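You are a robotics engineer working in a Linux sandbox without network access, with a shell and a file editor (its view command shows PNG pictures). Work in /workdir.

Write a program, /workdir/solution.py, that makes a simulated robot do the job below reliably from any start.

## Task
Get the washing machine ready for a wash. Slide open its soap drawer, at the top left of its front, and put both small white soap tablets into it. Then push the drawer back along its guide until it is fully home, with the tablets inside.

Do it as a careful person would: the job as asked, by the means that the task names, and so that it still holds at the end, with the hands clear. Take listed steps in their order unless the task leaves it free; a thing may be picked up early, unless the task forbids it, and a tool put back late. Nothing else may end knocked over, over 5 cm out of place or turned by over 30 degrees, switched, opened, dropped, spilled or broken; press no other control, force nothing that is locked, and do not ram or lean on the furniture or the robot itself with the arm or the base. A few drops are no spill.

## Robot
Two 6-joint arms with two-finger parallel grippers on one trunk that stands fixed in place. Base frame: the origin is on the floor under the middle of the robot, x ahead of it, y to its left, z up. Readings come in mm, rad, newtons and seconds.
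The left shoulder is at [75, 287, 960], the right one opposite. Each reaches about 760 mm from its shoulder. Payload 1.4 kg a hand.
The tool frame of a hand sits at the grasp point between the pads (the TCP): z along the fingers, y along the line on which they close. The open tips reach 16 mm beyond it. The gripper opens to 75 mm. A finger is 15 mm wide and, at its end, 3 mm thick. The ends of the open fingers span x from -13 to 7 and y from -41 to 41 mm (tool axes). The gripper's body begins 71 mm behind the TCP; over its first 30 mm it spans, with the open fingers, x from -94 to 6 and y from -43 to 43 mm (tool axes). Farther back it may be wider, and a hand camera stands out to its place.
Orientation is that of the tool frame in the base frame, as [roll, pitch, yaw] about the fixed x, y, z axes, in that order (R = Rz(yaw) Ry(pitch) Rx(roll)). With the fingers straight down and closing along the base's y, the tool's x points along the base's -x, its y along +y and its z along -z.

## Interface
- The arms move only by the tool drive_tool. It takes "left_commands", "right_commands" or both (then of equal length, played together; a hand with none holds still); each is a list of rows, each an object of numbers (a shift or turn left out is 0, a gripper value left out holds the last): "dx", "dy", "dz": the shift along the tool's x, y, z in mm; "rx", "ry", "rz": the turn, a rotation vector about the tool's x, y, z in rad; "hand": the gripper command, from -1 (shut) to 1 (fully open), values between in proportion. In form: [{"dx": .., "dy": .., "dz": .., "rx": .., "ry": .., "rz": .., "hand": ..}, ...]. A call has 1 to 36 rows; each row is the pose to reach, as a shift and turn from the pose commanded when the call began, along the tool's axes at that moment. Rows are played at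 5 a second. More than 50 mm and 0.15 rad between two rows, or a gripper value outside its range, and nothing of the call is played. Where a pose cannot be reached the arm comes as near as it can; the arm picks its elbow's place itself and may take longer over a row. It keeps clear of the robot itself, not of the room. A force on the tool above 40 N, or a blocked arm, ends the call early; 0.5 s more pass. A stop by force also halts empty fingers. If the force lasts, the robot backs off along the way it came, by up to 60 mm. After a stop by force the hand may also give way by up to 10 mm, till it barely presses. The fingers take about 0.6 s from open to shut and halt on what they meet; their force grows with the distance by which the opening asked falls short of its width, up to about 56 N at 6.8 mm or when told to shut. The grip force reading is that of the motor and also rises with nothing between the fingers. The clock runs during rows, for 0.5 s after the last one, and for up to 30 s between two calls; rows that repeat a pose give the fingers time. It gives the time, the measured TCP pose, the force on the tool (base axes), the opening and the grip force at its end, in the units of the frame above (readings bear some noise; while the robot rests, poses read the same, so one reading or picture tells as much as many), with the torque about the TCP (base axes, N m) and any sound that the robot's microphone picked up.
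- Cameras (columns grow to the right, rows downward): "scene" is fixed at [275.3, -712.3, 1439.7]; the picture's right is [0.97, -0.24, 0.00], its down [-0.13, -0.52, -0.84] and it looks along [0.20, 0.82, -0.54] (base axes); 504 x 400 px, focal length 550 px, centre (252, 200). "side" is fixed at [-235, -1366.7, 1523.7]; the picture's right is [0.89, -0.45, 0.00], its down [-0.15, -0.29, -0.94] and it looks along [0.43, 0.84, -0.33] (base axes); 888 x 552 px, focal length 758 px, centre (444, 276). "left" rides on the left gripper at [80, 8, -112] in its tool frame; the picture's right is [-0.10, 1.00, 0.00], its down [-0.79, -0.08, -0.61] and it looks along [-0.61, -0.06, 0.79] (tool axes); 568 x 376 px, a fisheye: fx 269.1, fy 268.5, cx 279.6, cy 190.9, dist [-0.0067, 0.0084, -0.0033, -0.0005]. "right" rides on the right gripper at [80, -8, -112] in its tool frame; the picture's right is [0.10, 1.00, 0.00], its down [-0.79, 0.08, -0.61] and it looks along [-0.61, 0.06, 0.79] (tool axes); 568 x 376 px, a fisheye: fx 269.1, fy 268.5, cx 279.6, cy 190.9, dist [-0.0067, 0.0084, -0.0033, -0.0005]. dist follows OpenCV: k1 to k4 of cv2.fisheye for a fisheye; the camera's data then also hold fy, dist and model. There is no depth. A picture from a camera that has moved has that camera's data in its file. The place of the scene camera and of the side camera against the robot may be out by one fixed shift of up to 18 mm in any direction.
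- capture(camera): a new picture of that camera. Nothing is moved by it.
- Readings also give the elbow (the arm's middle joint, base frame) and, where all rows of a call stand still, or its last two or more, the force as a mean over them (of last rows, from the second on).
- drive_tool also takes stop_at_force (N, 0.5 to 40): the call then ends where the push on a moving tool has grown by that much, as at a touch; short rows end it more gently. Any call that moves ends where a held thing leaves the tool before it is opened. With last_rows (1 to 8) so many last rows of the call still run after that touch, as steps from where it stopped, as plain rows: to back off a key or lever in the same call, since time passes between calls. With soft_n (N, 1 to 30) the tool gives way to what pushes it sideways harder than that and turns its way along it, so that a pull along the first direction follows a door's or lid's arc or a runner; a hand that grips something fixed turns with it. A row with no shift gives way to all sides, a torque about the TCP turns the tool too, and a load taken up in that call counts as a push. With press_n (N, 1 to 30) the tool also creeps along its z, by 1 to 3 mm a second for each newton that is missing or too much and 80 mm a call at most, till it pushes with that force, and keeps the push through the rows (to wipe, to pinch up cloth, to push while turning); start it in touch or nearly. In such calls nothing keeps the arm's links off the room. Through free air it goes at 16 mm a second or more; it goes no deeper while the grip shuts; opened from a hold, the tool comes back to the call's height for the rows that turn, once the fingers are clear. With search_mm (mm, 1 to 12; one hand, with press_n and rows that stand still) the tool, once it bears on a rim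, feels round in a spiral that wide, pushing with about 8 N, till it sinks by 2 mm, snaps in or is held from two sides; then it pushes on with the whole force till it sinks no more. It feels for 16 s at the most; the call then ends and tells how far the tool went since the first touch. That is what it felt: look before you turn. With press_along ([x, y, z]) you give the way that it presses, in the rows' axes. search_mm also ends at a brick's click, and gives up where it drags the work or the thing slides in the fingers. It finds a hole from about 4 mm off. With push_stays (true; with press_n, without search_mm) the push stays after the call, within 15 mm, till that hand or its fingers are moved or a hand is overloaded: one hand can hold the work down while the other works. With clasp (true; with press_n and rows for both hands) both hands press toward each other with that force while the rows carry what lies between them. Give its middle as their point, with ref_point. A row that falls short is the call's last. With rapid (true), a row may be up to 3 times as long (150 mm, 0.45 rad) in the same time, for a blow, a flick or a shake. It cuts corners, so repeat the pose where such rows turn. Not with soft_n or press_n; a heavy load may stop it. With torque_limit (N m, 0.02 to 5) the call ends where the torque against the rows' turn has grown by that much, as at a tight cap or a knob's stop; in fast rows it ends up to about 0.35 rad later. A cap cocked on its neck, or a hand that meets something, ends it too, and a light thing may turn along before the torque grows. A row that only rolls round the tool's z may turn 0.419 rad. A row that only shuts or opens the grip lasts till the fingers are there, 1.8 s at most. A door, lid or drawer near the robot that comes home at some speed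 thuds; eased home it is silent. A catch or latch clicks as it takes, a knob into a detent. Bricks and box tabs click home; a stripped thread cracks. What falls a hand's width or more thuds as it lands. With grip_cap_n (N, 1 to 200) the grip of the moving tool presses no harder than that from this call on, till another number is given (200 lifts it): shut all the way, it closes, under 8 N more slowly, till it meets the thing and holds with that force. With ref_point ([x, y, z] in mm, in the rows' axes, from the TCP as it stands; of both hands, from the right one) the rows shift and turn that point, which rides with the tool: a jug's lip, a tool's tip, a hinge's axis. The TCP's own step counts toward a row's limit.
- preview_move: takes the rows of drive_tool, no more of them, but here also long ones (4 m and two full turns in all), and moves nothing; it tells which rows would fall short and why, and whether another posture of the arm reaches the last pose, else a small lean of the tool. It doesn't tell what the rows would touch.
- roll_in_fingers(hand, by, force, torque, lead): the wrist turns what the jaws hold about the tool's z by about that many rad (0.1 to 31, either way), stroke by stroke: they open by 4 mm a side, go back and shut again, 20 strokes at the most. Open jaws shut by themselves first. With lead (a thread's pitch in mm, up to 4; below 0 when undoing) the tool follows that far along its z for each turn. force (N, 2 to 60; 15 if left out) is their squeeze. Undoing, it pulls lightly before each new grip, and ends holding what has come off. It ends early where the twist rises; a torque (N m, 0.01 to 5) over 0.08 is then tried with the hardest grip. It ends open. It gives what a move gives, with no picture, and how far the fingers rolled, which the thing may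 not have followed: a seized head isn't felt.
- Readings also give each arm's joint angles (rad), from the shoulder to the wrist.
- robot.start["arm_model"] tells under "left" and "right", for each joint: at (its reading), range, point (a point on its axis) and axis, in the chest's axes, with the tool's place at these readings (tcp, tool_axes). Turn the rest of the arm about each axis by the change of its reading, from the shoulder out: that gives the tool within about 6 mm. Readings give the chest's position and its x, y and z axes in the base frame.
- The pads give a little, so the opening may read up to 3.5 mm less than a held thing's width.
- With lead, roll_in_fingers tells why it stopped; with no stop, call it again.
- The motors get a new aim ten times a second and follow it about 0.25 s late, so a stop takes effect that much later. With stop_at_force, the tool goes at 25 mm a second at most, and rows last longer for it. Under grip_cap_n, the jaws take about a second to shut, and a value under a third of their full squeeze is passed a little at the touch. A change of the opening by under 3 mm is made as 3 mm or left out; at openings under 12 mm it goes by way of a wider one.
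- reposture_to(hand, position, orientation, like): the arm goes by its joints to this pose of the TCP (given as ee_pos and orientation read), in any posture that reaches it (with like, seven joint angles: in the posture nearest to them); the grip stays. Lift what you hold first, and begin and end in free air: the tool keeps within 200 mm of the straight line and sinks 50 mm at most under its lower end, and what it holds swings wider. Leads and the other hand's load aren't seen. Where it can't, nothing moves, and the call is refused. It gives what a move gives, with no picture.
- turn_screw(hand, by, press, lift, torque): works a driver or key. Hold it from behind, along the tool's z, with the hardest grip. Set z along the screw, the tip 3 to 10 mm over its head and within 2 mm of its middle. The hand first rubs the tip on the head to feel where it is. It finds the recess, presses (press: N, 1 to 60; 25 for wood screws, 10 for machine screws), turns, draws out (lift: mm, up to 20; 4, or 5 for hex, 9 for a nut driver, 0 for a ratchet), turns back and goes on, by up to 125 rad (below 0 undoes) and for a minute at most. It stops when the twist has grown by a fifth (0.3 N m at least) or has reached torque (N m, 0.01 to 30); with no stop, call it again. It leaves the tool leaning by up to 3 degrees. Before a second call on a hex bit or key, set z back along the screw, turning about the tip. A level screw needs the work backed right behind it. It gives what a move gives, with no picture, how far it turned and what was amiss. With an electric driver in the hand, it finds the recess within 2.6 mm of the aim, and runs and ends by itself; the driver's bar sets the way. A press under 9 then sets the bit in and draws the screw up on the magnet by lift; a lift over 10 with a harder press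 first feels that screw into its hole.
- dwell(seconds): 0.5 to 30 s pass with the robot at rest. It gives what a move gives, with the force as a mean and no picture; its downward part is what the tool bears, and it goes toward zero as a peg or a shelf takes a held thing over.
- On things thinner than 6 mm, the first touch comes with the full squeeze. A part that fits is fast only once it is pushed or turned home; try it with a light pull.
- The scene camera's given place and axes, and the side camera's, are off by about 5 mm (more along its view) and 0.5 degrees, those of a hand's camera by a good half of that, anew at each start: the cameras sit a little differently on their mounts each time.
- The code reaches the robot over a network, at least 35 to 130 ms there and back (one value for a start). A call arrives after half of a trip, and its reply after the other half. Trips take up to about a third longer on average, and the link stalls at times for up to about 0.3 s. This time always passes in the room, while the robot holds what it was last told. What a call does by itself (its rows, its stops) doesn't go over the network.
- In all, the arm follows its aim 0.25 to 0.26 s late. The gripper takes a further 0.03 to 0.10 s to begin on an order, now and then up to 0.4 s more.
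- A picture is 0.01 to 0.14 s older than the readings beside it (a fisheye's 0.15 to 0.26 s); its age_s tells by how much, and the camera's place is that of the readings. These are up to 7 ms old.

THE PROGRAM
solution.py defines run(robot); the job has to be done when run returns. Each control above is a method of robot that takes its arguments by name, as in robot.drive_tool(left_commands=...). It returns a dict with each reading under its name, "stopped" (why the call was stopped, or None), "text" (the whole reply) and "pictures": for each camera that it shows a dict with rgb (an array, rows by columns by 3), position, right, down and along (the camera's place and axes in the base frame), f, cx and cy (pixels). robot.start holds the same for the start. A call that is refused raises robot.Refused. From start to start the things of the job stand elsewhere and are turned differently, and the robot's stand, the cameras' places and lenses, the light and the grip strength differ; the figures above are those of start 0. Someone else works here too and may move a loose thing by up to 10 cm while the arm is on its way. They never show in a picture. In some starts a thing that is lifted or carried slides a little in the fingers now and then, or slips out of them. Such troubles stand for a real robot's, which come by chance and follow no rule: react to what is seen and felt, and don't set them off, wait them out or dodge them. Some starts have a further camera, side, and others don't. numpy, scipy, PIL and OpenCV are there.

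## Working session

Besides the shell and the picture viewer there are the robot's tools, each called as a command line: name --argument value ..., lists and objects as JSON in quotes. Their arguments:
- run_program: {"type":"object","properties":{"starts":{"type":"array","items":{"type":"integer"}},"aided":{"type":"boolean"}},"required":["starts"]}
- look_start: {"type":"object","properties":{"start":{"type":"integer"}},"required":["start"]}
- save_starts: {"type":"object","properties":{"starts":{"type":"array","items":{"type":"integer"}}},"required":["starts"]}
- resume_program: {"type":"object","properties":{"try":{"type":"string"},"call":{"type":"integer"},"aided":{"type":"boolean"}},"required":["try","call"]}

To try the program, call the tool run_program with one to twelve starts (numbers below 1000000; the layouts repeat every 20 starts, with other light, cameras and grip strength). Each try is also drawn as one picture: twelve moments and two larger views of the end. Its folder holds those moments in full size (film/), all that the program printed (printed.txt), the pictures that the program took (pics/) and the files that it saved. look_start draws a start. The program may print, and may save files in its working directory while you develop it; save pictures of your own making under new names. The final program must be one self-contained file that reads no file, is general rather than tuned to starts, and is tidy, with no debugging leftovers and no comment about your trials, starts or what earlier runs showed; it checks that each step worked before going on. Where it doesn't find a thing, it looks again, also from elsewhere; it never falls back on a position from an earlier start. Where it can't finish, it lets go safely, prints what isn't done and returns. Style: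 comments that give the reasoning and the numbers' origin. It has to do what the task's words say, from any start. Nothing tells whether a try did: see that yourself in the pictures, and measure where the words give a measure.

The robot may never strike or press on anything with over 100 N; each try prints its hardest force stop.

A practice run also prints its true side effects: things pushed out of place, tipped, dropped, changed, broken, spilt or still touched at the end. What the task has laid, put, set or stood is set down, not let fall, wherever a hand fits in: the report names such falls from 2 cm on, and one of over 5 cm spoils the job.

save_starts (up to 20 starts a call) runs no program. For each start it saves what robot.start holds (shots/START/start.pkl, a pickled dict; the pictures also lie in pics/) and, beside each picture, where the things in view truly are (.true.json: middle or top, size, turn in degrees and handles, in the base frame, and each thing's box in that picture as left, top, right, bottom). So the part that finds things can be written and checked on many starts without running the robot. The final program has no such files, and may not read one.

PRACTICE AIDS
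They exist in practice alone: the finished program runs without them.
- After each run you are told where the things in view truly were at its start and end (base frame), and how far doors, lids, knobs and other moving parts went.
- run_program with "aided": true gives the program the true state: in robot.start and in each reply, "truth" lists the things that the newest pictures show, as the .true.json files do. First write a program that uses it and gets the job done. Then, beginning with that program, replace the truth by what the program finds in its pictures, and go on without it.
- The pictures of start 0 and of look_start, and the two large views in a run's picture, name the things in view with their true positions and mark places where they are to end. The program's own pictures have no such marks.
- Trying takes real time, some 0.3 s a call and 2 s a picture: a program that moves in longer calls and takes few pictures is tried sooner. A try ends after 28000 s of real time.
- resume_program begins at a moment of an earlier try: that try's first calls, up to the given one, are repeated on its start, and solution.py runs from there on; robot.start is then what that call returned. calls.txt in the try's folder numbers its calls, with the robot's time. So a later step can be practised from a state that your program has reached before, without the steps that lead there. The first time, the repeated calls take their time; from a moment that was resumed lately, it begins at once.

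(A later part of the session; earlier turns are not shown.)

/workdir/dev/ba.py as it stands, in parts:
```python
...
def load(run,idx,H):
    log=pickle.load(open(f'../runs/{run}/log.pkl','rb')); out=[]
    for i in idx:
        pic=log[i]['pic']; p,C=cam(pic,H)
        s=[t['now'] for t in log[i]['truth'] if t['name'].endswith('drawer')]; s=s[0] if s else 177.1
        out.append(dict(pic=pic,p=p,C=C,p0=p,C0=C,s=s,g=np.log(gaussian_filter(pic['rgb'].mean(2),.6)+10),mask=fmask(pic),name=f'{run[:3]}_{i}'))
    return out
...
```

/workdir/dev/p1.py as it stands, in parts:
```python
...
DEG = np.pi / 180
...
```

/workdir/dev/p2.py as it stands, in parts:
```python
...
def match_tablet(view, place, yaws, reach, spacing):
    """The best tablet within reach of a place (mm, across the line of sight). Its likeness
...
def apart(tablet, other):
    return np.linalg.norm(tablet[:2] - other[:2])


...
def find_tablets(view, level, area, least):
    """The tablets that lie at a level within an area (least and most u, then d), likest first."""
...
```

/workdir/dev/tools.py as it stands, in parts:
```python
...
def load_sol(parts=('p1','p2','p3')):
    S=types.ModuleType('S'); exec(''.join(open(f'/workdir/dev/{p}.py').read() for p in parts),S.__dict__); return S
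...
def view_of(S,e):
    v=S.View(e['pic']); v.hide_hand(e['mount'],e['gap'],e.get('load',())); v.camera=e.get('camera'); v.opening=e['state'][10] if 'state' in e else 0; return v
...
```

```bash
cd /workdir/dev; cat p3.py
```

```text
# ------------------------------------------------------------------ the arms
# Link lengths and joint ranges are those of robot.start["arm_model"].

SHOULDERS = {"left": np.array([60, 300, 960.0]), "right": np.array([60, -300, 960.0])}
UPPER_ARM, FOREARM, ELBOW_OFFSET = 264.0, np.hypot(245, 60), np.arctan2(60, 245)
STRETCH = 513.0                 # shoulder to wrist, 3 mm short of a straight arm
TIP = 16.0                      # the fingertips, beyond the TCP


def arm_slack(side, reading):
    """What is left of the arm's stretch (mm) and of its tightest joint range
    (hundredths of a rad) at a pose. Below zero the pose is out of reach."""
    x, z = reading[..., :3, 0], reading[..., :3, 2]
    wrist = reading[..., :3, 3] - 44 * x - 166.3 * z - SHOULDERS[side]
    outward = wrist * [1, 1, 0] / np.linalg.norm(wrist[..., :2], axis=-1, keepdims=True)
    across = np.cross([0, 0, 1], outward)
    pitch = np.arctan2(-z[..., 2], (z * outward).sum(-1))
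    yaw = np.arcsin(np.clip((z * across).sum(-1), -1, 1))
    unrolled = -outward * np.sin(pitch)[..., None] - np.multiply.outer(np.cos(pitch), [0, 0, 1])
    roll = np.arccos(np.clip((x * unrolled).sum(-1), -1, 1))
    out = (wrist * outward).sum(-1) - 20 - 74 * np.cos(pitch)
    up = wrist[..., 2] + 74 * np.sin(pitch)
    span = np.hypot(out, up)
    bend = np.arccos(np.clip((span ** 2 - UPPER_ARM ** 2 - FOREARM ** 2) / (2 * UPPER_ARM * FOREARM), -1, 1))
    shoulder = np.arctan2(out, up) - np.arctan2(FOREARM * np.sin(bend), UPPER_ARM + FOREARM * np.cos(bend))
    elbow = bend + ELBOW_OFFSET
    ranges = [3.05 - elbow, 1.52 - np.abs(pitch + np.pi / 2 - shoulder - elbow), 1.53 - np.abs(yaw), 2.06 - roll]
    return STRETCH - span, 100 * np.min(ranges, 0)


def hand_shape(gap):
    """Points on the edges of a gripper (tool axes): fingers, body and camera."""
    finger = [[(7, 3, 16), (7, 7, -11), (7, 23, -52), (7, 23, -66), (-96, 14, -64), (-96, 14, -51),
               (-75, 12, -47), (-55, 9, -37), (-30, 5, -9), (-8, 3, 16)],
              [(7, 0, -50), (7, 0, 16), (-8, 0, 16), (-30, 0, -9), (-55, 0, -37), (-96, 0, -51)]]
    lines = [side for line in finger for side in both_fingers(line, gap)]
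    lines += [[(6, 43, z), (6, -43, z), (-94, -43, z), (-94, 43, z), (6, 43, z)] for z in (-66, -88)]
    lines += [[(-14, y, -120), (71, y, -120), (87, y, -104), (103, y, -120), (87, y, -136), (71, y, -120)]
              for y in (-22, 22)]
    return np.vstack([along_line(line, 9)[0] for line in lines] + lines)


def tool_at(stance):
    """The tool's pose for a stance: the place (u, d, z) of the middle between the
    fingertips, and the heading, tilt and roll of aimed()."""
    stance = np.asarray(stance, float)
    axes = aimed(stance[..., 3], stance[..., 4], stance[..., 5])
    return pose(stance[..., :3] - TIP * axes[..., 2], axes)


class Hand:
    """One arm with its gripper and camera."""

    def __init__(self, robot, side):
        self.robot, self.side, self.reply = robot, side, robot.start
        # Rows count from the commanded pose, which no reading tells; so it is kept here.
        self.command = self.looked_from = self.reading()
        self.belief, self.stopped = None, False
        picture = robot.start["pictures"][side]
        axes = Rotation.from_matrix(np.transpose([picture[name] for name in ("right", "down", "along")]))
        self.nominal = np.linalg.inv(self.reading()) @ pose(picture["position"], axes.as_matrix())
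        self.mount, self.mount_match = find_mount(View(picture), self.nominal, self.gap())

    def reading(self):
        angles = self.reply[self.side + "_orientation"]
        return pose(self.reply[self.side + "_ee_pos"], Rotation.from_euler("xyz", angles).as_matrix())

    def gap(self):
        return self.reply[self.side + "_finger_gap"]

    def force(self):
        return np.array(self.reply[self.side + "_ft_force"])

    def tool(self):
        return Belief.true_tool(self.belief.state, self.reading())

    def slack(self, tools):
        return np.minimum(*arm_slack(self.side, self.belief.reading_for(tools)))

    def play(self, poses, gap=None, pace=25.0, rest=1, **options):
        """Go through poses (as read) at pace mm a row. False if the call was stopped."""
        track, last = [], self.command
        for goal in poses:
            # A pose beyond reach would be cut short unnoticed, and the command lost track of.
            stretch = min(arm_slack(self.side, goal)[0], 0)
            inward = (SHOULDERS[self.side] - goal[:3, 3]) * [1, 1, 0]
            goal = shifted(goal, -1.1 * stretch * inward / np.linalg.norm(inward))
            step = step_between(last, goal)
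            count = int(max(np.linalg.norm(step[:3]) / pace, np.linalg.norm(step[3:]) / (0.004 * pace))) + 1
            track += [last @ nudge(step * (k + 1) / count) for k in range(count)]
            last = goal
        track += [last] * rest
        for first in range(0, len(track), 36):
            part = track[first:first + 36]
            rows = [dict(zip(("dx", "dy", "dz", "rx", "ry", "rz"), step_between(self.command, goal).tolist()))
                    for goal in part]
            if gap is not None:
                rows[0]["hand"] = float(np.clip(gap / 37.5 - 1, -1, 1))
            self.reply = self.robot.drive_tool(**{self.side + "_commands": rows}, **options)
            self.command = part[-1]
            # Friction explains 15 mm and a few degrees of lag, a push as much again. More means
            # that the robot has cut the move short, at a joint's end or to keep clear of itself.
            lag = np.linalg.norm((self.command - self.reading())[:2, 3])
            twist = np.linalg.norm(step_between(self.reading(), self.command)[3:])
            self.stopped = (bool(self.reply["stopped"]) or twist > 20 * DEG
                            or lag > (28 if np.linalg.norm(self.force()) < 12 else 45))
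            if self.stopped:
                self.command = self.reading()
                return False
        return True

    def grip(self, gap, **options):
        """Set the fingers; they may start 0.5 s late and take a second."""
        self.play([], gap, rest=7, **options)

    def go(self, tools, **options):
        return self.play(self.belief.reading_for(np.reshape(tools, (-1, 4, 4))), **options)

    def steer(self, tool, tolerance, tries=8):
        """Bring the measured pose to a goal. Friction leaves the arm up to 15 mm
        from its command, so the command is moved by what is missing, but no more
        than 22 mm past the goal: that presses with about 20 N at the most.
        Returns what is still missing, in the machine's axes."""
        goal, self.stopped = self.belief.reading_for(tool), False
        for _ in range(tries):
            error = step_between(self.reading(), goal)
            if np.linalg.norm(error[:3]) < tolerance and np.linalg.norm(error[3:]) < tolerance * DEG:
                break
            lead = step_between(goal, self.command @ nudge(error))
            lead[:3] *= min(1, 22 / np.linalg.norm(lead[:3]))
            lead[3:] *= min(1, 4 * DEG / np.linalg.norm(lead[3:]))
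            if not self.play([goal @ nudge(lead)], pace=6):
                break
        return tool[:3, 3] - self.tool()[:3, 3]

    def glide(self, tools):
        """Follow close-set poses, making up for the arm's lag at each."""
        for tool in tools:
            self.steer(tool, 1.0, tries=1)
            if self.stopped:
                return False
        return True

    def touch_down(self, tool):
        """Sink onto the surface that a pose lies on. The arm is soft (a third of a
        newton per mm, downward), so a touch shows as a hand that stays behind."""
        halts = 0
        for _ in range(8):
            before = self.tool()[2, 3]
            self.steer(pose(np.r_[tool[:2, 3], before - 5], tool[:3, :3]), 0, tries=1)
            above = self.tool()[2, 3] - tool[2, 3]
            halts = halts + 1 if before - self.tool()[2, 3] < 1.5 else 0
            # One halt may be friction; it counts only where the pictures put the surface too.
            if halts >= (1 if above < 1 else 2) or above < -8 or self.stopped:
                return

    def photograph(self, load=()):
        view = View(self.robot.capture(camera=self.side)["pictures"][self.side])
        # The fingers show badly against a dark floor; then a later picture has to do.
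        if self.mount_match < 0.7 and self.gap() > 40:
            self.mount, self.mount_match = max((self.mount, self.mount_match),
                                               find_mount(view, self.nominal, self.gap()), key=lambda m: m[1])
        view.hide_hand(self.mount, self.gap(), load)
        return view

    def look(self, load=()):
        """Take a picture and bring the belief up to date. Returns the view, with the camera's
        pose in the machine's frame, the drawer's opening and how well the drawing matched."""
        view = self.photograph(load)
        self.belief.loosen(step_between(self.looked_from, self.reading()))
        self.looked_from = self.reading()
        view.match = self.belief.update(view, self.reading(), self.mount, self.side == "left")
        view.camera, view.opening = self.tool() @ self.mount, self.belief.state[10]
        return view

    def sight_in(self, seen, known):
        """Use a thing as a landmark: shift the belief till it lies on its line of sight."""
        ray = seen - (self.tool() @ self.mount)[:3, 3]
        off = seen - known - ray * ((seen - known) @ ray) / (ray @ ray)
        self.belief.state[4:7] -= off @ self.tool()[:3, :3]


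# ------------------------------------------------------------------ planning

class Ground:
    """A height map of all that the right hand has to stay above."""

    CORNER, CELLS = np.array([-300, -600]), (1000, 900)     # one cell a millimetre

    def __init__(self, opening, tablets, berth):
        front = TRAY_FRONT - opening
        blocks = [(TRAY_WALLS[0], TRAY_WALLS[1], front, FRONT, TRAY_FLOOR),
                  (LEFT, TRAY_WALLS[0] + 2, front, FRONT, TRAY_RIM),
                  (TRAY_WALLS[1] - 2, TRAY_WALLS[3] + 3, front, FRONT, TRAY_RIM),
                  (LEFT, PANEL[1] + 2, HANDLE_FRONT - opening, front + 2, PANEL[3] + 4),
                  (DIAL[0] - 28, DIAL[0] + 28, 0, FRONT, DIAL[2] + 28),
                  (LEFT - 3, RIGHT + 5, FRONT, 400, TOP),
                  (-150, 170, -600, -30 - opening, 880),      # the left hand, on the handle
                  (-300, LEFT - 25, -600, 400, 1500)]         # a wall may stand beside the machine
        self.heights = np.zeros(self.CELLS, np.float32)
        for u0, u1, d0, d1, height in blocks:
            self.cover([(u0, d0), (u1, d0), (u1, d1), (u0, d1)], height)
        for tablet in tablets:
            self.cover(placed(tablet_pose(tablet), TABLET_CORNERS)[:4, :2], tablet[2] + TABLET[2])
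        self.heights = cv2.dilate(self.heights, cv2.getStructuringElement(cv2.MORPH_ELLIPSE, (2 * berth + 1,) * 2))

    def cover(self, outline, height):
        block = cv2.fillConvexPoly(np.zeros_like(self.heights), np.int32(np.round(outline - self.CORNER)), float(height))
        np.maximum(self.heights, block, out=self.heights)

    def rise(self, tools, points):
        """How far each tool has to rise for its points to be clear (below 0: may sink).
        A turned hand errs most far from its tips, so there more room is kept."""
        world = placed(tools, points)
        cells = np.clip(np.round(world[..., :2] - self.CORNER), 0, np.array(self.CELLS[::-1]) - 1).astype(int)
        room = np.clip(0.06 * (np.linalg.norm(points - [0, 0, TIP], axis=1) - 30), 0, 6)
        return (self.heights[cells[..., 1], cells[..., 0]] + room - world[..., 2]).max(-1)


def route(hand, stances, ground, points, spacing, room=0.0):
    """Poses along straight lines between stances, each tilted further till the arm
    reaches it and raised till it clears the ground by room."""
    stances, weights = np.array(stances, float), np.array([1, 1, 1, 120, 120, 120])
    track = [stances[:1]] if len(stances) == 1 else []
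    for a, b in zip(stances[:-1], stances[1:]):
        track.append(np.linspace(a, b, int(np.linalg.norm((b - a) * weights) / spacing) + 2)[1:])
    track = np.vstack(track)
    for _ in range(50):
        tools = tool_at(track)
        short, low = (hand.slack(tools) < 2) & (track[:, 4] < 75 * DEG), ground.rise(tools, points) + room > 0.5
        if not (short | low).any():
            break
        track[:, 4] += short * 0.5 * DEG
        track[:, 2] += low * 1.5
    return tool_at(track)


def best_stance(cost, low, high):
    """The cheapest numbers within bounds, and their cost."""
    def score(numbers):
        return -cost(np.clip(numbers, low, high))

    start = np.random.default_rng(0).uniform(low, high, (4000, len(low)))
    best = np.clip(evolve(score, start, 14, keep=40)[:1], low, high)
    return best[0], cost(best)[0]


HANDLE_OPENING = 50.0       # the handle is 24 mm high: 13 mm to spare on either side


def plan_handle(hand):
    """A stance that pinches the shut drawer's handle from above and below.

    Flat fingers get the deepest hold on its lip, but at the end of the pull the
    wrist's range calls for some slant; turning the hand a little eases that."""
    shape = hand_shape(HANDLE_OPENING)

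    def stances(numbers):
        u, heading, tilt = numbers.T
        stance = np.c_[u, 0 * u, 0 * u + np.mean(HANDLE[2:]) - 1, heading, tilt, 0 * u + 90 * DEG]
        stance[:, 1] = FRONT - 2.5 - placed(tool_at(stance), shape)[..., 1].max(1)
        return stance

    def cost(numbers):
        stance = stances(numbers)
        tools = tool_at(stance)
        slack = np.min([hand.slack(shifted(tools, [0, -out, 0])) for out in (0, TRAVEL / 2, TRAVEL)], 0)
        overhang = LEFT - 10 - placed(tools, shape)[..., 0].min(1)
        return (((78 - stance[:, 4] / DEG) / 4) ** 2 + ((90 - stance[:, 3] / DEG) / 10) ** 2 + 0.02 * np.abs(stance[:, 0] - 15)
                + 5 * np.maximum(5 - slack, 0) + 5 * np.maximum(overhang, 0))

    # Turned to the left of square, the wrist would come up against the robot's trunk.
    numbers, _ = best_stance(cost, [-20, 60 * DEG, 55 * DEG], [35, 92 * DEG, 80 * DEG])
    return stances(numbers[None])[0]


def plan_grasp(hand, tablet, others, opening, like=None):
    """The cost, the stance and the opening of the fingers for taking a tablet; if
    an earlier stance is given, turned much like that one.

    Far out the arm reaches only with slanted fingers, so the fingers' squareness to
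    the tablet, their being level, and room for the camera have to be traded off."""
    ground = Ground(opening, others, 3)
    plans = []
    for width, yaw in ((TABLET[1], tablet[3] + np.pi / 2), (TABLET[0], tablet[3])):
        across, along = yawed(yaw)[:, 0], yawed(yaw)[:, 1]
        for spare in (24, 14):
            shape = hand_shape(width + spare)
            tips = np.vstack(both_fingers([(7, 0, TIP), (-8, 0, TIP)], width))

            def stances(numbers):
                axes = aimed(*numbers.T[:3])
                # The pads bear about 7 mm up from their tips; those end 1 mm above the top.
                place = tablet[:3] + np.outer(numbers[:, 3], along) + 7 * axes[..., 2]
                place[:, 2] = tablet[2] + 1 - ((tips - [0, 0, TIP]) @ axes[:, 2].T).min(0)
                return np.c_[place, numbers[:, :3]]

            def cost(numbers):
                tools = tool_at(stances(numbers))
                closing = tools[:, :3, 1]
                askew = np.arctan2(np.abs(closing @ along), np.abs(closing @ across)) / DEG
                slope = np.abs(closing[:, 2])
                # The lower of two open fingers may rest on the top: the arm gives way.
                blocked = ground.rise(tools, shape) - slope * spare / 2
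                change = 0 if like is None else np.square((numbers[:, :3] - like[3:]) / (8 * DEG)).sum(1)
                return (change + (askew / 9) ** 2 + (slope / 0.13) ** 2 + ((numbers[:, 1] / DEG - 30) / 20) ** 2
                        + (numbers[:, 3] / 4) ** 2 + (numbers[:, 2] / (60 * DEG)) ** 2
                        + 3 * np.maximum(4 - hand.slack(tools), 0) + 3 * np.maximum(blocked, 0))

            numbers, value = best_stance(cost, [80 * DEG, 10 * DEG, -60 * DEG, -9], [210 * DEG, 70 * DEG, 60 * DEG, 9])
            # Across its width a tablet is held best, and wide fingers forgive more.
            plans.append((value + (width > TABLET[1]) + 3 * (spare < 24), stances(numbers[None])[0], width + spare))
    return min(plans, key=lambda plan: plan[0])


HOOK_OPENING = 34.0     # lifts the gripper's body as far off the top as a finger's root


def hook_stroke(stance, across=38, back=32):
    """The shift for a hooked tablet: across the finger, and as far back along it
    as friction safely allows, 40 degrees."""
    axes = yawed(stance[..., 3])
    return -back * axes[..., 0] - across * np.sign(stance[..., 5:]) * axes[..., 1]


def plan_hook(hand, tablet, others, opening, like=None):
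    """As plan_grasp, for a tablet too far out for that. On its side the hand can lie flatter,
    and so reaches some 50 mm farther. Friction on a tablet's top does not move it, so
    the sloping back of the lower finger is laid on the edge at its side."""
    ground, shape = Ground(opening, others, 3), hand_shape(HOOK_OPENING)
    face = TABLET_CORNERS[4:] * (1 - 2 * CHAMFER / TABLET) * [1, 1, 0] @ yawed(tablet[3]).T

    def layout(numbers):
        """The stances, and how far each fingertip reaches past the corner that it bears on."""
        heading, tilt, roll, beyond = numbers.T
        ahead, side = yawed(heading)[..., 0], np.sign(roll)[:, None]
        aside, axes = side * yawed(heading)[..., 1], aimed(heading, tilt, roll)
        corner = face[(aside @ face.T).argmax(1)]
        # 10 of the fingertip's 15 mm overhang, which puts its outer edge 3 mm deep.
        lowest = (tablet[:3] + [0, 0, TABLET[2] - 3] + beyond[:, None] * ahead
                  + (10 + (corner * aside).sum(1, keepdims=True)) * aside)
        place = lowest - 7 * axes[..., 0] + side * (HOOK_OPENING / 2 + 3) * axes[..., 1]
        return np.c_[place, numbers[:, :3]], beyond - (corner * ahead).sum(1)

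    def cost(numbers):
        stances, overlap = layout(numbers)
        stroke = hook_stroke(stances)
        start, end = tool_at(stances), shifted(tool_at(stances), stroke)
        # Safely inside the top's edges, but toward its front: there the camera can overhang.
        u, d, _ = (tablet[:3] + stroke).T
        astray = 0.3 * (np.maximum(LEFT + 35 - u, 0) + np.maximum(FRONT + 45 - d, 0)) + 0.06 * np.maximum(d - 100, 0)
        # The camera comes low too, and a cloth of some 6 mm may lie under it.
        blocked = np.max([ground.rise(tools, points) + more for tools in (start, end)
                          for points, more in ((shape, 0), (shape[shape[:, 2] < -100], 7))], 0)
        change = 0 if like is None else np.square((numbers[:, :3] - like[3:]) / (8 * DEG)).sum(1)
        return (change + ((numbers[:, 3] - 8) / 4) ** 2 + (np.minimum(overlap - 4, 0) / 4) ** 2 + astray
                + ((np.abs(numbers[:, 2]) / DEG - 62) / 6) ** 2 + ((numbers[:, 1] / DEG - 60) / 15) ** 2
                + 0.05 * (50 - hand.slack(end)) + 3 * np.maximum(1 - hand.slack(start), 0) + 3 * np.maximum(blocked, 0))

    numbers, value = best_stance(cost, [80 * DEG, 40 * DEG, -80 * DEG, -12], [210 * DEG, 80 * DEG, 80 * DEG, 10])
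    return value, layout(numbers[None])[0][0], HOOK_OPENING


def plan_release(hand, load, held, inside, opening):
    """The stance that brings a held tablet lowest in the wide compartment, beside any
    that is inside. load are the points of hand and tablet, held is its pose in the tool."""
    ground, front = Ground(opening, inside, 5), TRAY_FRONT - opening

    def stances(numbers):
        stance = np.c_[numbers[:, :2], np.full(len(numbers), TRAY_FLOOR), numbers[:, 2:]]
        stance[:, 2] += ground.rise(tool_at(stance), load) + 2
        return stance

    def cost(numbers):
        tools = tool_at(stances(numbers))
        tablet = tools @ held
        off_middle = np.abs(tablet[:, 0, 3] - np.mean(TRAY_WALLS[:2]))
        # 45 mm apart, a tablet's diagonal, they cannot touch.
        crowding = sum(np.maximum(45 - np.linalg.norm(tablet[:, :2, 3] - other[:2], axis=1), 0) for other in inside)
        # Level and toward the drawer's front, where it leaves room for the next one.
        return (tablet[:, 2, 3] - TRAY_FLOOR + 30 * (1 - tablet[:, 2, 2]) + 0.1 * off_middle + 0.6 * crowding
                + 0.03 * (tablet[:, 1, 3] - front) + 3 * np.abs(numbers[:, 4])
                + 5 * np.maximum(3 - hand.slack(tools), 0))

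    numbers, _ = best_stance(cost, [TRAY_WALLS[0] + 15, front + 25, 130 * DEG, 10 * DEG, -35 * DEG],
                             [TRAY_WALLS[1] - 15, FRONT - 35, 205 * DEG, 60 * DEG, 35 * DEG])
    return stances(numbers[None])[0]
```

```bash
cd /workdir/dev; cat p4.py
```

```text
# ------------------------------------------------------------------- the job

def stance_of(u, d, z, heading, tilt, roll=0):
    return np.array([u, d, z, heading * DEG, tilt * DEG, roll * DEG])


def short_of(stance, back, up):
    return stance + np.r_[-back * np.cos(stance[3]), -back * np.sin(stance[3]), up, 0, 0, 0]


OPEN = 75.0
GRIP_FORCE = 18.0       # ample for a tablet of some 15 g, and too little to crack it

# Where the left hand looks for the machine (base frame: x, y, z, heading, tilt):
# near its own start, and a hand's width above the machine's top.
SEARCH_POSES = [(370, 70, 960, -40, 45), (350, 40, 970, -62, 42), (330, 110, 980, -30, 50), (400, 20, 970, -48, 35)]
# Where the right hand looks at the front of the top, and into the wide compartment.
TOP_VIEWS = [stance_of(110, -30, 960, 130, 35), stance_of(60, -10, 950, 150, 42), stance_of(200, 20, 960, 120, 30)]
TRAY_VIEWS = [stance_of(-45, -47, 905, 132, 53, 90), stance_of(-40, -12, 905, 132, 53, 90)]
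PARKED = stance_of(260, -130, 990, 130, 35)
TOP_AREA = (LEFT + 10, 300, FRONT + 8, 230)


class Job:
    def __init__(self, robot):
        self.left, self.right = Hand(robot, "left"), Hand(robot, "right")
        self.handle = None          # the left hand's stance on the shut drawer's handle
        self.pinch = None           # where it took hold (as read), and the opening then
        self.taken_from = None      # the stance at which the right hand took what it holds
        self.inside = []            # the tablets last seen in the drawer
        self.misses = []            # tablets as they were seen before a try that failed
        self.to_do = ["open the drawer", "put both tablets in", "push the drawer home"]

    # The drawer.

    def locate_machine(self):
        hand = self.left
        for x, y, z, heading, tilt in SEARCH_POSES:
            hand.play([pose((x, y, z), aimed(heading * DEG, tilt * DEG))], OPEN)
            hand.belief = find_machine(hand.photograph(), hand.reading(), hand.mount)
            if hand.belief:
                hand.looked_from = hand.reading()
                return
        raise Trouble("the washing machine was not found")

    def before_handle(self, distance):
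        """The pinching pose for the drawer as it stands, drawn back along the fingers."""
        tool = shifted(tool_at(self.handle), [0, -self.left.belief.state[10], 0])
        return shifted(tool, -distance * tool[:3, 2])

    def look_at_handle(self):
        for distance in (70, 95, 50):
            self.left.go(self.before_handle(distance), gap=HANDLE_OPENING)
            if self.left.look().match > MATCH:
                return
        raise Trouble("the drawer's handle could not be made out")

    def take_handle(self):
        hand = self.left
        for _ in range(3):
            self.look_at_handle()
            self.handle = plan_handle(hand)
            hand.steer(self.before_handle(32), 3, tries=3)
            hand.look()
            hand.glide([self.before_handle(distance) for distance in (20, 10)])
            hand.steer(self.before_handle(0), 2, tries=5)
            hand.grip(0)
            if self.holds_handle():
                self.pinch = hand.reading()[:3, 3], hand.belief.state[10]
                return
            hand.grip(HANDLE_OPENING)
        raise Trouble("the fingers got no hold of the handle")

    def holds_handle(self):
        # 24 mm high, and wider to slanted fingers.
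        return 18 < self.left.gap() < 36

    def outward(self):
        return -Belief.machine(self.left.belief.state)[:3, 1]

    def opening(self):
        place, opening = self.pinch
        return opening + (self.left.reading()[:3, 3] - place) @ self.outward()

    def slide(self, distance, pace):
        """Move the held handle along its guide; returns how far it followed."""
        hand, before = self.left, self.opening()
        hand.play([shifted(hand.command, distance * self.outward())], pace=pace)
        return abs(self.opening() - before)

    def push(self):
        return self.left.force() @ self.outward()

    def strain(self):
        """How far the command leads the hand along the guide."""
        return (self.left.command[:3, 3] - self.left.reading()[:3, 3]) @ self.outward()

    def release_handle(self):
        hand = self.left
        if self.pinch is not None:
            hand.belief.set_opening(max(self.opening(), 0), 4)
            self.pinch = None
            hand.grip(HANDLE_OPENING)
            hand.play([shifted(hand.command, -40 * hand.command[:3, 2])], pace=8)

    def open_drawer(self):
        hand = self.left
        self.handle = plan_handle(hand)
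        hand.go(shifted(self.before_handle(150), [0, 0, 60]), gap=HANDLE_OPENING)
        hand.look()
        for _ in range(3):
            self.take_handle()
            for _ in range(10):
                missing = TRAVEL - self.opening()
                # A drawer takes 25 N at the most; one that holds out beyond that is at its stop.
                if missing < 2 or -self.push() > 30 or not self.holds_handle():
                    break
                if self.slide(missing, 12) < 1 and (missing < 10 or hand.stopped):
                    break
            self.slide(-0.7 * self.strain(), 8)
            # Three quarters of the way leave the other hand room enough.
            if self.holds_handle() and self.opening() > 0.75 * TRAVEL:
                return
            self.release_handle()
        raise Trouble("the drawer did not come out")

    def shut_drawer(self):
        hand, clicked = self.left, False
        for _ in range(3):
            if self.pinch is None:
                self.take_handle()
            self.slide(11 - self.opening() - self.strain(), 10)
            # The rest by millimetres, so that it comes home silently: stretched out, the arm
            # pushes up to 10 N harder for each. A catch may need 25 N, and clicks as it takes.
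            for _ in range(45):
                stands = self.slide(-1 if self.push() > 8 else -2, 1) < 0.6
                clicked |= "click" in hand.reply["text"]
                at_stop = stands and self.push() > (16 if clicked else 29) or hand.stopped
                if at_stop:
                    break
            # Ease off, though too little to pull, so that the opened fingers do not spring forward.
            self.slide(2.5 * (not hand.stopped), 2)
            self.release_handle()
            self.look_at_handle()
            # The picture, good to 4 mm along the guide, tells home from a jam on the way.
            if at_stop and hand.belief.state[10] < 6:
                hand.go(shifted(self.before_handle(150), [0, 0, 40]))
                return
        raise Trouble("the drawer is still %.0f mm out" % hand.belief.state[10])

    # The tablets.

    def ground(self, tablets=(), berth=12):
        return Ground(self.right.belief.state[10], tablets, berth)

    def look_from(self, stance):
        hand = self.right
        hand.go(route(hand, [stance], self.ground(), hand_shape(OPEN), 30, room=25), gap=OPEN)
        return hand.look()

    def doubt(self, tablet):
        """One for each time that a tablet was sought there in vain, and one if it is faint."""
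        return sum(apart(tablet, miss) < 15 for miss in self.misses) + (tablet[4] < PLAIN)

    def survey(self, wanted):
        """The tablets on the top, from as many viewpoints as it takes to see those wanted.
        If too few are plain, the likest of the faint ones make up the number."""
        sightings = []
        for stance in TOP_VIEWS:
            view = self.look_from(stance)
            if view.match > MATCH:
                sightings += find_tablets(view, TOP, TOP_AREA, FAINT)
            tablets = distinct(sorted(sightings, key=lambda tablet: -tablet[4]))
            plain = [tablet for tablet in tablets if tablet[4] > PLAIN]
            lacking = wanted - sum(self.doubt(tablet) < 3 for tablet in plain)
            if plain and lacking <= 0:
                break
        faint = [tablet for tablet in tablets[len(plain):] if self.doubt(tablet) < 3]
        return plain + faint[:max(lacking, 0)]

    def approach(self, plan, tablet, others):
        """Lower the hand onto a tablet as a planner says. Returns the tablet as last seen
        and the stance; None if it is no longer there or the hand was stopped."""
        hand, opening = self.right, self.right.belief.state[10]
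        _, stance, gap = plan(hand, tablet, others, opening)
        # Two looks on the way in: the arm's error shifts, and the tablet may have been moved.
        for back, up in ((70, 85), (22, 42)):
            ground = self.ground(others + [tablet], 5)
            hand.go(route(hand, [short_of(stance, back, up)], ground, hand_shape(gap), 30, room=10), gap=gap)
            seen = find_again(hand.look(), tablet, others)
            if seen is None:
                return None
            if plan is plan_hook:
                # So flat a look, with few of the machine's lines in it, cannot tell how far off a thing is.
                hand.sight_in(tablet_pose(seen)[:3, 3], tablet_pose(tablet)[:3, 3])
            else:
                tablet = seen
            _, stance, gap = plan(hand, tablet, others, opening, stance if up < 50 else None)
        if abs(gap - hand.gap()) > 3:
            hand.grip(gap)
        way = [short_of(stance, back, up) for back, up in ((22, 42), (4, 22), (0, 12))]
        if not hand.glide(route(hand, way, self.ground(others, 2), hand_shape(gap), 16)):
            self.withdraw(stance, others)
            return None
        hand.touch_down(tool_at(stance))
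        return tablet, stance

    def withdraw(self, stance, others):
        hand, way = self.right, [short_of(stance, 0, 15), short_of(stance, 12, 32)]
        hand.go(route(hand, way, self.ground(others, 2), hand_shape(hand.gap()), 20), pace=8)
        return way[-1]

    def draw_near(self, tablet, others):
        """Hook a tablet that is too far out for a grasp, and draw it some 40 mm nearer."""
        # The hook's own looks are too flat to tell the distance, so the nearest viewpoint has to.
        seen = find_again(self.look_from(TOP_VIEWS[1]), tablet, others)
        reached = seen is not None and self.approach(plan_hook, max(seen, tablet, key=lambda t: t[4]), others)
        if reached:
            hand, (_, start) = self.right, reached
            # Aiming 2 mm too low at each step builds up a light press. Friction makes the
            # arm lag sideways, so it has to be under way before the finger draws back.
            sideways = start + np.r_[hook_stroke(start, 8, 0) - [0, 0, 2], np.zeros(3)]
            end = sideways + np.r_[hook_stroke(start), np.zeros(3)]
            for _ in range(4):
                if np.linalg.norm(hand.steer(tool_at(sideways), 0, tries=1)[:2]) < 4:
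                    break
            hand.glide(tool_at(np.linspace(sideways, end, 8)[1:]))
            self.withdraw(end, others)

    def pick(self, tablet, others):
        """Take a tablet and lift it a little. Returns where the hand then stands and the
        tablet's pose in the tool; None if it was not there or the fingers did not get it."""
        hand = self.right
        reached = self.approach(plan_grasp, tablet, others)
        if not reached:
            return None
        tablet, stance = reached
        hand.grip(0, grip_cap_n=GRIP_FORCE)
        held = np.linalg.inv(hand.tool()) @ tablet_pose(tablet)
        held[1, 3] = 0      # the fingers centre it
        taken = self.holds_tablet()
        if taken:
            self.taken_from = stance
        else:
            # Just enough to free it: slanted fingers that open wide would wedge against the top.
            hand.grip(hand.gap() + 12)
        lifted = self.withdraw(stance, others)
        return (lifted, held) if taken and self.holds_tablet() else None

    def holds_tablet(self):
        # From its thickness, less the pads' give, to its diagonal.
        hand = self.right
        return 10 < hand.gap() < 44 and hand.reply["right_grip_force"] > 5 and "left the tool" not in hand.reply["text"]

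    def deliver(self, lifted, held, others):
        """Set the held tablet down in the wide compartment. False if it slipped on the way."""
        hand = self.right
        corners = placed(held, TABLET_CORNERS)
        load = np.vstack([hand_shape(hand.gap() + 12), corners])
        release = plan_release(hand, load, held, self.inside, hand.belief.state[10])
        # Low over the top, well in from its edge, and off it only at the compartment's
        # mouth: never over the floor.
        mouth = np.r_[release[0] + 10, FRONT + 25, lifted[2], (lifted[3:] + release[3:]) / 2]
        inland = np.r_[lifted[0], max(lifted[1], mouth[1] + 0.15 * (lifted[0] - mouth[0])), lifted[2:]]
        above = np.r_[release[:2], TOP + 15, release[3:]]
        for way in ([lifted, inland, mouth], [mouth, above]):
            if not hand.go(route(hand, way, self.ground(others), load, 25, room=14), pace=20):
                self.raise_hand(10)
            if not self.holds_tablet():
                return False
        hand.look(corners)
        ground = self.ground(self.inside, 5)
        release = plan_release(hand, load, held, self.inside, hand.belief.state[10])
        above = np.r_[release[:2], TRAY_RIM + 30, release[3:]]
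        path = route(hand, [above, release], ground, load, 14)
        if hand.glide(path):
            hand.steer(path[-1], 3.5, tries=2)
        kept = self.holds_tablet()
        if kept:
            hand.grip(hand.gap() + 12)
        hand.glide([tool for tool in path[::-1] if tool[2, 3] > hand.tool()[2, 3] + 5])
        hand.go(route(hand, [above + [10, 0, 45, 0, 0, 0]], ground, load, 30, room=20), pace=15)
        return kept

    def raise_hand(self, distance):
        if "left the tool" not in self.right.reply["text"]:
            self.right.play([shifted(self.right.command, [0, 0, distance])], pace=10)

    def look_inside(self, expected):
        """Find the tablets in the wide compartment, from farther along it too if one is missing."""
        self.inside = []
        for stance in TRAY_VIEWS:
            view = self.look_from(stance)
            area = (TRAY_WALLS[0] + 4, TRAY_WALLS[1] - 4, TRAY_FRONT - view.opening, FRONT + 20)
            self.inside = max(self.inside, find_tablets(view, TRAY_FLOOR, area, 0.85 * PLAIN)[:2], key=len)
            if len(self.inside) >= expected:
                return

    def choose(self, tablets):
        """The cost of the next grasp, its tablet and the others; None if none is worth a try.
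        The easiest goes first, which makes room for the other. Of two easy ones it is
        the one nearer the compartment, so that it is not carried over the other."""
        hand, choices = self.right, []
        for tablet in tablets:
            if self.doubt(tablet) < 3:
                others = [other for other in tablets if other is not tablet]
                cost = plan_grasp(hand, tablet, others, hand.belief.state[10])[0] + 3 * self.doubt(tablet)
                choices.append((cost, tablet, others))
        return min(choices, key=lambda choice: choice[0] + 0.02 * choice[1][0], default=None)

    def load_tablets(self):
        hand, state = self.right, self.left.belief.state
        # The other arm has errors of its own: of the left one's belief only the machine's place carries over.
        hand.belief = Belief(np.r_[state[:4], np.zeros(6), self.opening()],
                             np.r_[8, 8, 4, 2 * DEG, Belief.FRESH[4:10], 5])
        set_down = fell_in = 0
        for _ in range(14):
            tablets = self.survey(2 - max(set_down, len(self.inside)))
            lying = sum(tablet[4] > PLAIN for tablet in tablets)
            fell_in = min(fell_in, max(2 - set_down - lying, 0))
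            choice = self.choose(tablets)
            if choice is None:
                break
            cost, tablet, others = choice
            # A cost of 10 stands for fingers some 15 degrees askew and as much off level.
            grasp = self.pick(tablet, others) if cost < 10 else self.draw_near(tablet, others)
            if grasp is None:
                self.misses.append(tablet)
            elif self.deliver(*grasp, others):
                set_down += 1
                self.look_inside(set_down + fell_in)
            elif hand.tool()[1, 3] < FRONT + 30:
                fell_in += 1
                self.look_inside(set_down + fell_in)
            self.taken_from = None
            if set_down == 2:
                break
        # One tablet may hide the other, so what the fingers felt counts as well: one
        # that slipped out at the compartment and lies nowhere on the top has dropped in.
        count = max(len(self.inside), set_down + fell_in * (choice is None))
        if count < 2:
            raise Trouble("only %d of the tablets got into the drawer" % count)

    def clear_right_hand(self):
        for stance in (PARKED, TOP_VIEWS[0], PARKED):
            if self.right.go(tool_at(stance)) and stance is PARKED:
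                return
        if self.right.tool()[2, 3] < TOP + 20:
            raise Trouble("the right hand could not be taken out of the drawer's way")

    def let_go(self):
        """Put back a tablet that is still held, and take the hands off everything."""
        if self.taken_from is not None and self.holds_tablet():
            hand, above = self.right, self.taken_from + [0, 0, 35, 0, 0, 0]
            hand.go([shifted(hand.tool(), [0, 0, max(TOP + 50 - hand.tool()[2, 3], 0)]), tool_at(above)], pace=15)
            hand.touch_down(tool_at(self.taken_from))
            hand.grip(hand.gap() + 15)
            hand.go(tool_at(above), pace=10)
        self.release_handle()

    def carry_out(self):
        self.locate_machine()
        self.open_drawer()
        self.to_do.pop(0)
        self.load_tablets()
        self.to_do.pop(0)
        self.clear_right_hand()
        self.shut_drawer()
        self.to_do.pop(0)


def run(robot):
    job = Job(robot)
    try:
        job.carry_out()
        print("Done: both tablets are in the drawer, and it is home.")
    except (Trouble, robot.Refused) as trouble:
        job.let_go()
        print("Stopped, because %s. Not done: %s." % (trouble, ", ".join(job.to_do)))
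```

```bash
cd /workdir/dev; cat tools.py; cat harness.py; cat audit.py; ls ../runs | tail -20
```

```text
import numpy as np, cv2, pickle, sys, time
np.set_printoptions(precision=1,suppress=True,linewidth=200)
def reading_of(S,l,h): return S.pose(l[h+'_ee_pos'],S.Rotation.from_euler('xyz',l[h+'_orientation']).as_matrix())
def nominal_of(S,pic,rd):
    C=np.array([pic['right'],pic['down'],pic['along']]).T
    return np.linalg.inv(rd)@S.pose(pic['position'],S.Rotation.from_matrix(C).as_matrix())
def overlay(view,cam,pts,sup,sc=1.5,txt=''):
    v=view.picture['rgb'][:,:,::-1].copy(); v[~view.free]=v[~view.free]//2+np.uint8([40,0,0])
    v=cv2.resize(v,None,fx=sc,fy=sc,interpolation=cv2.INTER_CUBIC)
    for q,s in zip(view.project(cam,pts),sup): cv2.circle(v,tuple(((q+.5)*sc-.5).round().astype(int).tolist()),1,(0,255,0) if s>.4 else (0,0,255),-1)
    cv2.putText(v,txt,(5,18),0,.55,(0,255,255),2)
    return v
def sheet(ims,nc,name='/workdir/pics/v.png'):
    ims=list(ims)
    while len(ims)%nc: ims.append(ims[0]*0)
    cv2.imwrite(name,np.vstack([np.hstack(ims[r:r+nc]) for r in range(0,len(ims),nc)]))
import types,glob
def load_sol(parts=('p1','p2','p3')):
    S=types.ModuleType('S'); exec(''.join(open(f'/workdir/dev/{p}.py').read() for p in parts),S.__dict__); return S
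def logs(n):
    n=str(n).split('_'); return pickle.load(open(glob.glob(f'/workdir/runs/{int(n[0]):03d}_start{n[1] if len(n)>1 else chr(42)}/log.pkl')[0],'rb'))
def view_of(S,e):
    v=S.View(e['pic']); v.hide_hand(e['mount'],e['gap'],e.get('load',())); v.camera=e.get('camera'); v.opening=e['state'][10] if 'state' in e else 0; return v
def show(S,e,sc=1.5,txt='',state=None):
    v=view_of(S,e); st=e['state'] if state is None else state; cam=S.Belief.true_tool(st,e['reading'])@e['mount']
    dr=S.machine_drawing(st[10],e['side']=='left'); pts=dr.at(st[10]); dr.keep(S.in_sight(cam[:3,3],pts,st[10])&v.free[v.index(v.project(cam,pts))]); pts=dr.at(st[10])
    o,c=v.nearest_lines(v.project(cam,pts),v.normals(cam,pts,dr.directions),dr.kinds,2.5)
    sup=np.minimum(c/.12,1)/(1+(3*o/2.5)**2)
    for t in e['tabs']:
        q=S.placed(S.tablet_pose(t[:4]),S.TABLET_CORNERS); pts=np.vstack([pts,q]); sup=np.r_[sup,np.ones(8)]
    return overlay(v,cam,pts,sup,sc,txt)


# ======================= DEV HARNESS =======================
import pickle, copy, time, traceback, sys
np.set_printoptions(precision=1, suppress=True, linewidth=220)
LOG = []; TXT = []; TRUTH = {}; JOB = []
SC = np.array([1, 1, 1, 57.3, 1, 1, 1, 57.3, 57.3, 57.3, 1])
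def note(*a): TXT.append(' '.join(str(x) for x in a))
def caller():
    f = sys._getframe(2); n = []
    while f and len(n) < 4:
        if f.f_code.co_name not in ('go', 'play', 'wrap', '_play', '_look', '_grip', '<module>', 'carry_out', 'run', '_run'): n.append(f.f_code.co_name)
        f = f.f_back
    return '<'.join(n[:2])
def take(r):
    for t in r.get('truth') or []:
        if t['name'].endswith('drawer') and 'M' not in TRUTH:
            H = np.array(t['handles'][0]) - np.array(t['axis']) * t['now']; TRUTH['M'] = np.linalg.inv(pose([H[0], H[1], 0], yawed(-135 * DEG)))
    tabs = [np.r_[placed(TRUTH['M'], [t['centre']])[0] - [0, 0, 7], (t['yaw'] + 135) * DEG, t['tilt']] for t in r.get('truth') or [] if 'tablet' in t['name'] and 'M' in TRUTH]
    s = [t['now'] for t in r.get('truth') or [] if t['name'].endswith('drawer')]
    return tabs, s
class Proxy:
    def __init__(s, r): s.r = r; s.start = r.start; s.Refused = r.Refused; s.tabs, s.s = take(r.start); s.n = 0
    def drive_tool(s, **k): s.n += 1; return s.r.drive_tool(**k)
    def capture(s, **k): s.n += 1; r = s.r.capture(**k); s.tabs, s.s = take(r); s.keys = list(r); return r
_play0 = Hand.play
def _play(self, poses, gap=None, *a, **k):
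    ok = _play0(self, poses, gap, *a, **k); r = self.reply
    t = self.tool() if self.belief else self.reading(); e = self.reading()[:3, 3] - self.command[:3, 3]
    note(self.robot.n, '%.0fs' % r['t'], self.side[0], caller(), 'tip', t[:3, 3] + 16 * t[:3, 2], 'lag', e, 'F', self.force(), 'gap', self.gap(), r[self.side + '_grip_force'], 'slk %.0f %.0f' % arm_slack(self.side, self.command), ('STOP ' + str(r['stopped'])) if r['stopped'] or self.stopped else '', ['REACH ' + l[45:] for l in r['text'].splitlines() if 'out of reach' in l] or '', [l for l in r['text'].splitlines() if 'sound' in l.lower() or 'hear' in l.lower()] or '')
    return ok
Hand.play = _play
_photo0 = Hand.photograph
def _photo(self, load=()):
    v = _photo0(self, load); v.tabs = self.robot.tabs
    LOG.append(dict(side=self.side, tag=caller(), pic=v.picture, reading=self.reading(), gap=self.gap(), load=load, mount=self.mount, tabs=self.robot.tabs, s=self.robot.s, n=self.robot.n, finds=[],
                    prior=copy.deepcopy((self.belief.state, self.belief.covariance)) if self.belief else None, looked=self.looked_from, M=TRUTH.get('M')))
    return v
Hand.photograph = _photo
_look0 = Hand.look
def _look(self, load=()):
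    before = self.tool(); v = _look0(self, load); d = step_between(before, self.tool())
    LOG[-1].update(state=self.belief.state.copy(), cov=self.belief.covariance.copy(), match=v.match, camera=v.camera, tag=caller())
    note(self.robot.n, 'LOOK', len(LOG) - 1, self.side[0], caller(), 'match %.2f' % v.match, 'jump', self.tool()[:3, 3] - before[:3, 3], d[3:] / DEG, 'state', self.belief.state * SC, 'true s', self.robot.s)
    return v
Hand.look = _look
_find0 = find_tablets
def find_tablets(view, level, area, *a, **k):
    true = [np.r_[t[:4], .6] for t in view.tabs if abs(t[2] - level) < 25 and area[0] - 10 < t[0] < area[1] + 10 and area[2] - 10 < t[1] < area[3] + 10]
    got = true if USE_TRUTH else _find0(view, level, area, *a, **k)
    LOG[-1]['finds'].append((level, np.array(area), got))
    note('   tablets', [np.r_[t[:3], np.degrees(t[3]) % 180, 100 * t[4]] for t in got], 'true', [np.r_[t[:3], np.degrees(t[3]) % 180, t[4]] for t in view.tabs])
    return got
_again0 = find_again
def find_again(view, tablet, others):
    t = _again0(view, tablet, others)
    if t is None or t[4] < 0.85 * PLAIN: note('   again', None if t is None else np.r_[t[:3], np.degrees(t[3]) % 180, 100 * t[4]])
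    return t
for _n in ('plan_grasp', 'plan_hook', 'plan_release', 'plan_handle'):
    def _w(f, n):
        def wrap(*a, **k):
            r = f(*a, **k); st = r[1] if n in ('plan_grasp', 'plan_hook') else r
            note('   ', n, st * [1, 1, 1, 57.3, 57.3, 57.3], ('cost %.1f gap %.0f' % (r[0], r[2])) if n in ('plan_grasp', 'plan_hook') else ''); return r
        return wrap
    globals()[_n] = _w(globals()[_n], _n)
_grip0 = Hand.grip
def _grip(self, gap, **k):
    if EXTRA and self.side == 'right':
        b = copy.deepcopy(self.belief); lf = self.looked_from; self.look(); self.belief = b; self.looked_from = lf
    return _grip0(self, gap, **k)
Hand.grip = _grip
EXTRA = USE_TRUTH
_run = run
def run(robot):
    t0 = time.time(); p = Proxy(robot)
    try: _run(p)
    except Exception: note(traceback.format_exc()); print(traceback.format_exc()[-600:])
    open('trace.txt', 'w').write('\n'.join(TXT).replace('array', '')); pickle.dump(LOG, open('log.pkl', 'wb'))
    print('calls', p.n, 'looks', len(LOG), 'real %.0fs' % (time.time() - t0), 'low matches', ['%d:%.2f' % (i, e['match']) for i, e in enumerate(LOG) if e.get('match', 1) < 0.45])
import sys,glob,re
for d in sorted(sum((glob.glob(f'/workdir/runs/{int(a):03d}_start*') for a in sys.argv[1:]),[])):
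    L=[re.sub(' +',' ',l).replace('[ ','[') for l in open(d+'/trace.txt').read().splitlines()]; o=[]; fmax=0; plan=None; slide=0
    for l in L:
        m=re.match(r'(\d+) \d+s (\w) (\S+) tip \[(.*?)\].* F \[(.*?)\] gap (\S+) (\S+)',l)
        if 'plan_grasp' in l: plan=re.search(r'\[(.*?)\] cost (\S+)',l)
        if 'plan_hook' in l and (not o or o[-1]!='HOOK'): o.append('HOOK')
        if 'tablets []' in l: o.append('none')
        if not m: continue
        tip=[float(x) for x in m[4].split()]; F=sum(float(x)**2 for x in m[5].split())**.5
        if m[2]=='r': fmax=max(fmax,F)
        if m[3]=='grip<pick': o.append('pick(c%s dz%.0f gap%s)'%(plan[2],tip[2]-float(plan[1].split()[2]),m[6]))
        if m[3]=='grip<deliver': o.append('rel(z%.0f)'%(tip[2]-741))
        if m[3]=='grip<take_handle': o.append('handle(%s)'%m[6])
        if m[3]=='slide<shut_drawer': slide=max(slide,F)
        if 'STOP' in l: o.append('STOP@%s:%s:%s'%(m[1],m[3],l.split('STOP')[1][:26]))
        if 'REACH' in l: o.append('REACH@%s:%s'%(m[1],m[3]))
        if 'heard' in l: o.append(re.search('heard: (.*?)[\'"]',l)[1])
    print(d[-8:],*o,'Fr%.0f Fshut%.0f'%(fmax,slide))
021_start308
021_start309
021_start310
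021_start311
022_start310
023_start311
024_start311
025_start311
026_start312
026_start313
026_start314
026_start315
026_start316
026_start317
026_start318
026_start319
026_start322
026_start323
026_start330
026_start331
```

```bash
cd /workdir/dev; cat > t_again.py <<'E'
from tools import *
import multiprocessing as mp
S=load_sol(('p1','p2')); DEG=np.pi/180
def f(d):
    L=pickle.load(open(d+'/log.pkl','rb')); out=[]; prev=[]
    for i,e in enumerate(L):
        for level,area,got in e['finds']:
            if level>800 and abs(area[1]-area[0]-70)<.1 and prev:
                c=np.array([area[:2].mean(),area[2:].mean()])
                t=min(reversed(prev),key=lambda t:round(np.linalg.norm(t[:2]-c),1))
                v=view_of(S,e); t0=time.time()
                a=S.match_tablet(v,t[:3],t[3]+np.linspace(-15,15,5)*DEG,12,1.0); dt=time.time()-t0
                g=[x for x in S.find_tablets(v,S.TOP,area,0.85*S.PLAIN)]
                def fm(x): return '(%4.0f %4.0f y%4.0f L%3.0f)'%(x[0]-t[0],x[1]-t[1],(np.degrees(x[3]-t[3])+90)%180-90,100*x[4])
                b=g[0] if g else None
                odd = b is None or abs((np.degrees(b[3]-t[3])+90)%180-90)>16 or S.apart(a,b)>3 or a[4]>b[4]+.08
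                out.append((odd,'%s %2d %s prevL%3.0f before %s free %s'%(d[-12:],i,e['tag'],100*t[4],fm(a),' '.join(fm(x) for x in g))))
            if level>800: prev+=list(got)
    return out
if __name__=='__main__':
    ds=sorted(sum((glob.glob(f'/workdir/runs/{a:03d}_start*') for a in (18,19,21,26)),[]))
    with mp.Pool(6) as p: R=sum(p.map(f,ds),[])
    print(len(R))
    for o,l in R:
        if o: print(l)
E
nproc; OMP_NUM_THREADS=1 timeout 560 python3 t_again.py
```

```text
2
50
026_start312  6 approach<pick prevL 66 before (   6   22 y   8 L  1) free 
026_start323 11 approach<pick prevL 57 before (   3    1 y   0 L 29) free (  -3   -6 y -90 L 32)
026_start330 11 approach<pick prevL 61 before ( -15   15 y   8 L -0) free ( -29    9 y   0 L 53)
```

```bash
cd /workdir/dev; sed -i 's/abs(area\[1\]-area\[0\]-70)<.1/area[1]-area[0]<150/; s/mp.Pool(6)/mp.Pool(2)/' t_again.py; ls ../runs | cut -c1-3 | uniq -c | tail -12; OMP_NUM_THREADS=1 timeout 570 python3 t_again.py
```

```text
      1 015
      1 016
      1 017
      8 018
     12 019
      1 020
     12 021
      1 022
      1 023
      1 024
      1 025
     12 026multiprocessing.pool.RemoteTraceback: 
"""
Traceback (most recent call last):
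  File "/workdir/dev/t_again.py", line 17, in f
    out.append((odd,'%s %2d %s prevL%3.0f before %s free %s'%(d[-12:],i,e['tag'],100*t[4],fm(a),' '.join(fm(x) for x in g))))
                                                                                     ~^^^
IndexError: index 4 is out of bounds for axis 0 with size 4
"""

The above exception was the direct cause of the following exception:

Traceback (most recent call last):
  File "/workdir/dev/t_again.py", line 22, in <module>
    with mp.Pool(2) as p: R=sum(p.map(f,ds),[])
                                ~~~~~^^^^^^
IndexError: index 4 is out of bounds for axis 0 with size 4
```

```bash
cd /workdir/dev; sed -i 's/if level>800: prev+=list(got)/if level>800: prev+=[np.r_[x,.5][:5] for x in got]/' t_again.py; OMP_NUM_THREADS=1 timeout 570 python3 t_again.py
```

```text
199
018_start204 11 approach<pick prevL 50 before (  -3    1 y  -8 L 39) free (  -0   -0 y  -7 L 40)
018_start206 11 approach<pick prevL 50 before (  -3    3 y   0 L 46) free (  -0   -1 y   8 L 49)
019_start201 11 approach<pick prevL 50 before (  -4    2 y   0 L 48) free (  -3    2 y   0 L 40)
019_start213 11 approach<pick prevL 50 before ( -23  -19 y -15 L -0) free 
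019_start218 12 approach<pick prevL 50 before (   1    3 y  -7 L 14) free 
019_start218 16 approach<pick prevL 50 before (   0    4 y  -7 L 25) free 
019_start218 20 approach<pick prevL 50 before (   2    4 y  -7 L 23) free 
019_start218 24 approach<pick prevL 50 before ( -13    2 y  -8 L 22) free 
019_start218 28 approach<pick prevL 50 before ( -11    3 y  -8 L 25) free 
019_start218 32 approach<pick prevL 50 before (  -9    3 y  -8 L 28) free 
019_start218 36 approach<pick prevL 50 before (   9   10 y -15 L -8) free 
021_start303  6 approach<pick prevL 44 before (  16   -4 y   0 L  1) free 
021_start304 10 approach<pick prevL 67 before (  -3    5 y   0 L 57) free (  -3    4 y   0 L 46)
021_start311 11 approach<pick prevL 52 before ( -12   71 y -15 L 10) free 
021_start311 16 approach<draw_near prevL 54 before (  -6   35 y   8 L 40) free 
021_start311 18 approach<draw_near prevL 62 before (  -6   34 y  -8 L 38) free 
026_start312  6 approach<pick prevL 66 before (   6   22 y   8 L  1) free 
026_start323 11 approach<pick prevL 57 before (   3    1 y   0 L 29) free (  -3   -6 y -90 L 32)
026_start330 11 approach<pick prevL 61 before ( -15   15 y   8 L -0) free ( -29    9 y   0 L 53)
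```

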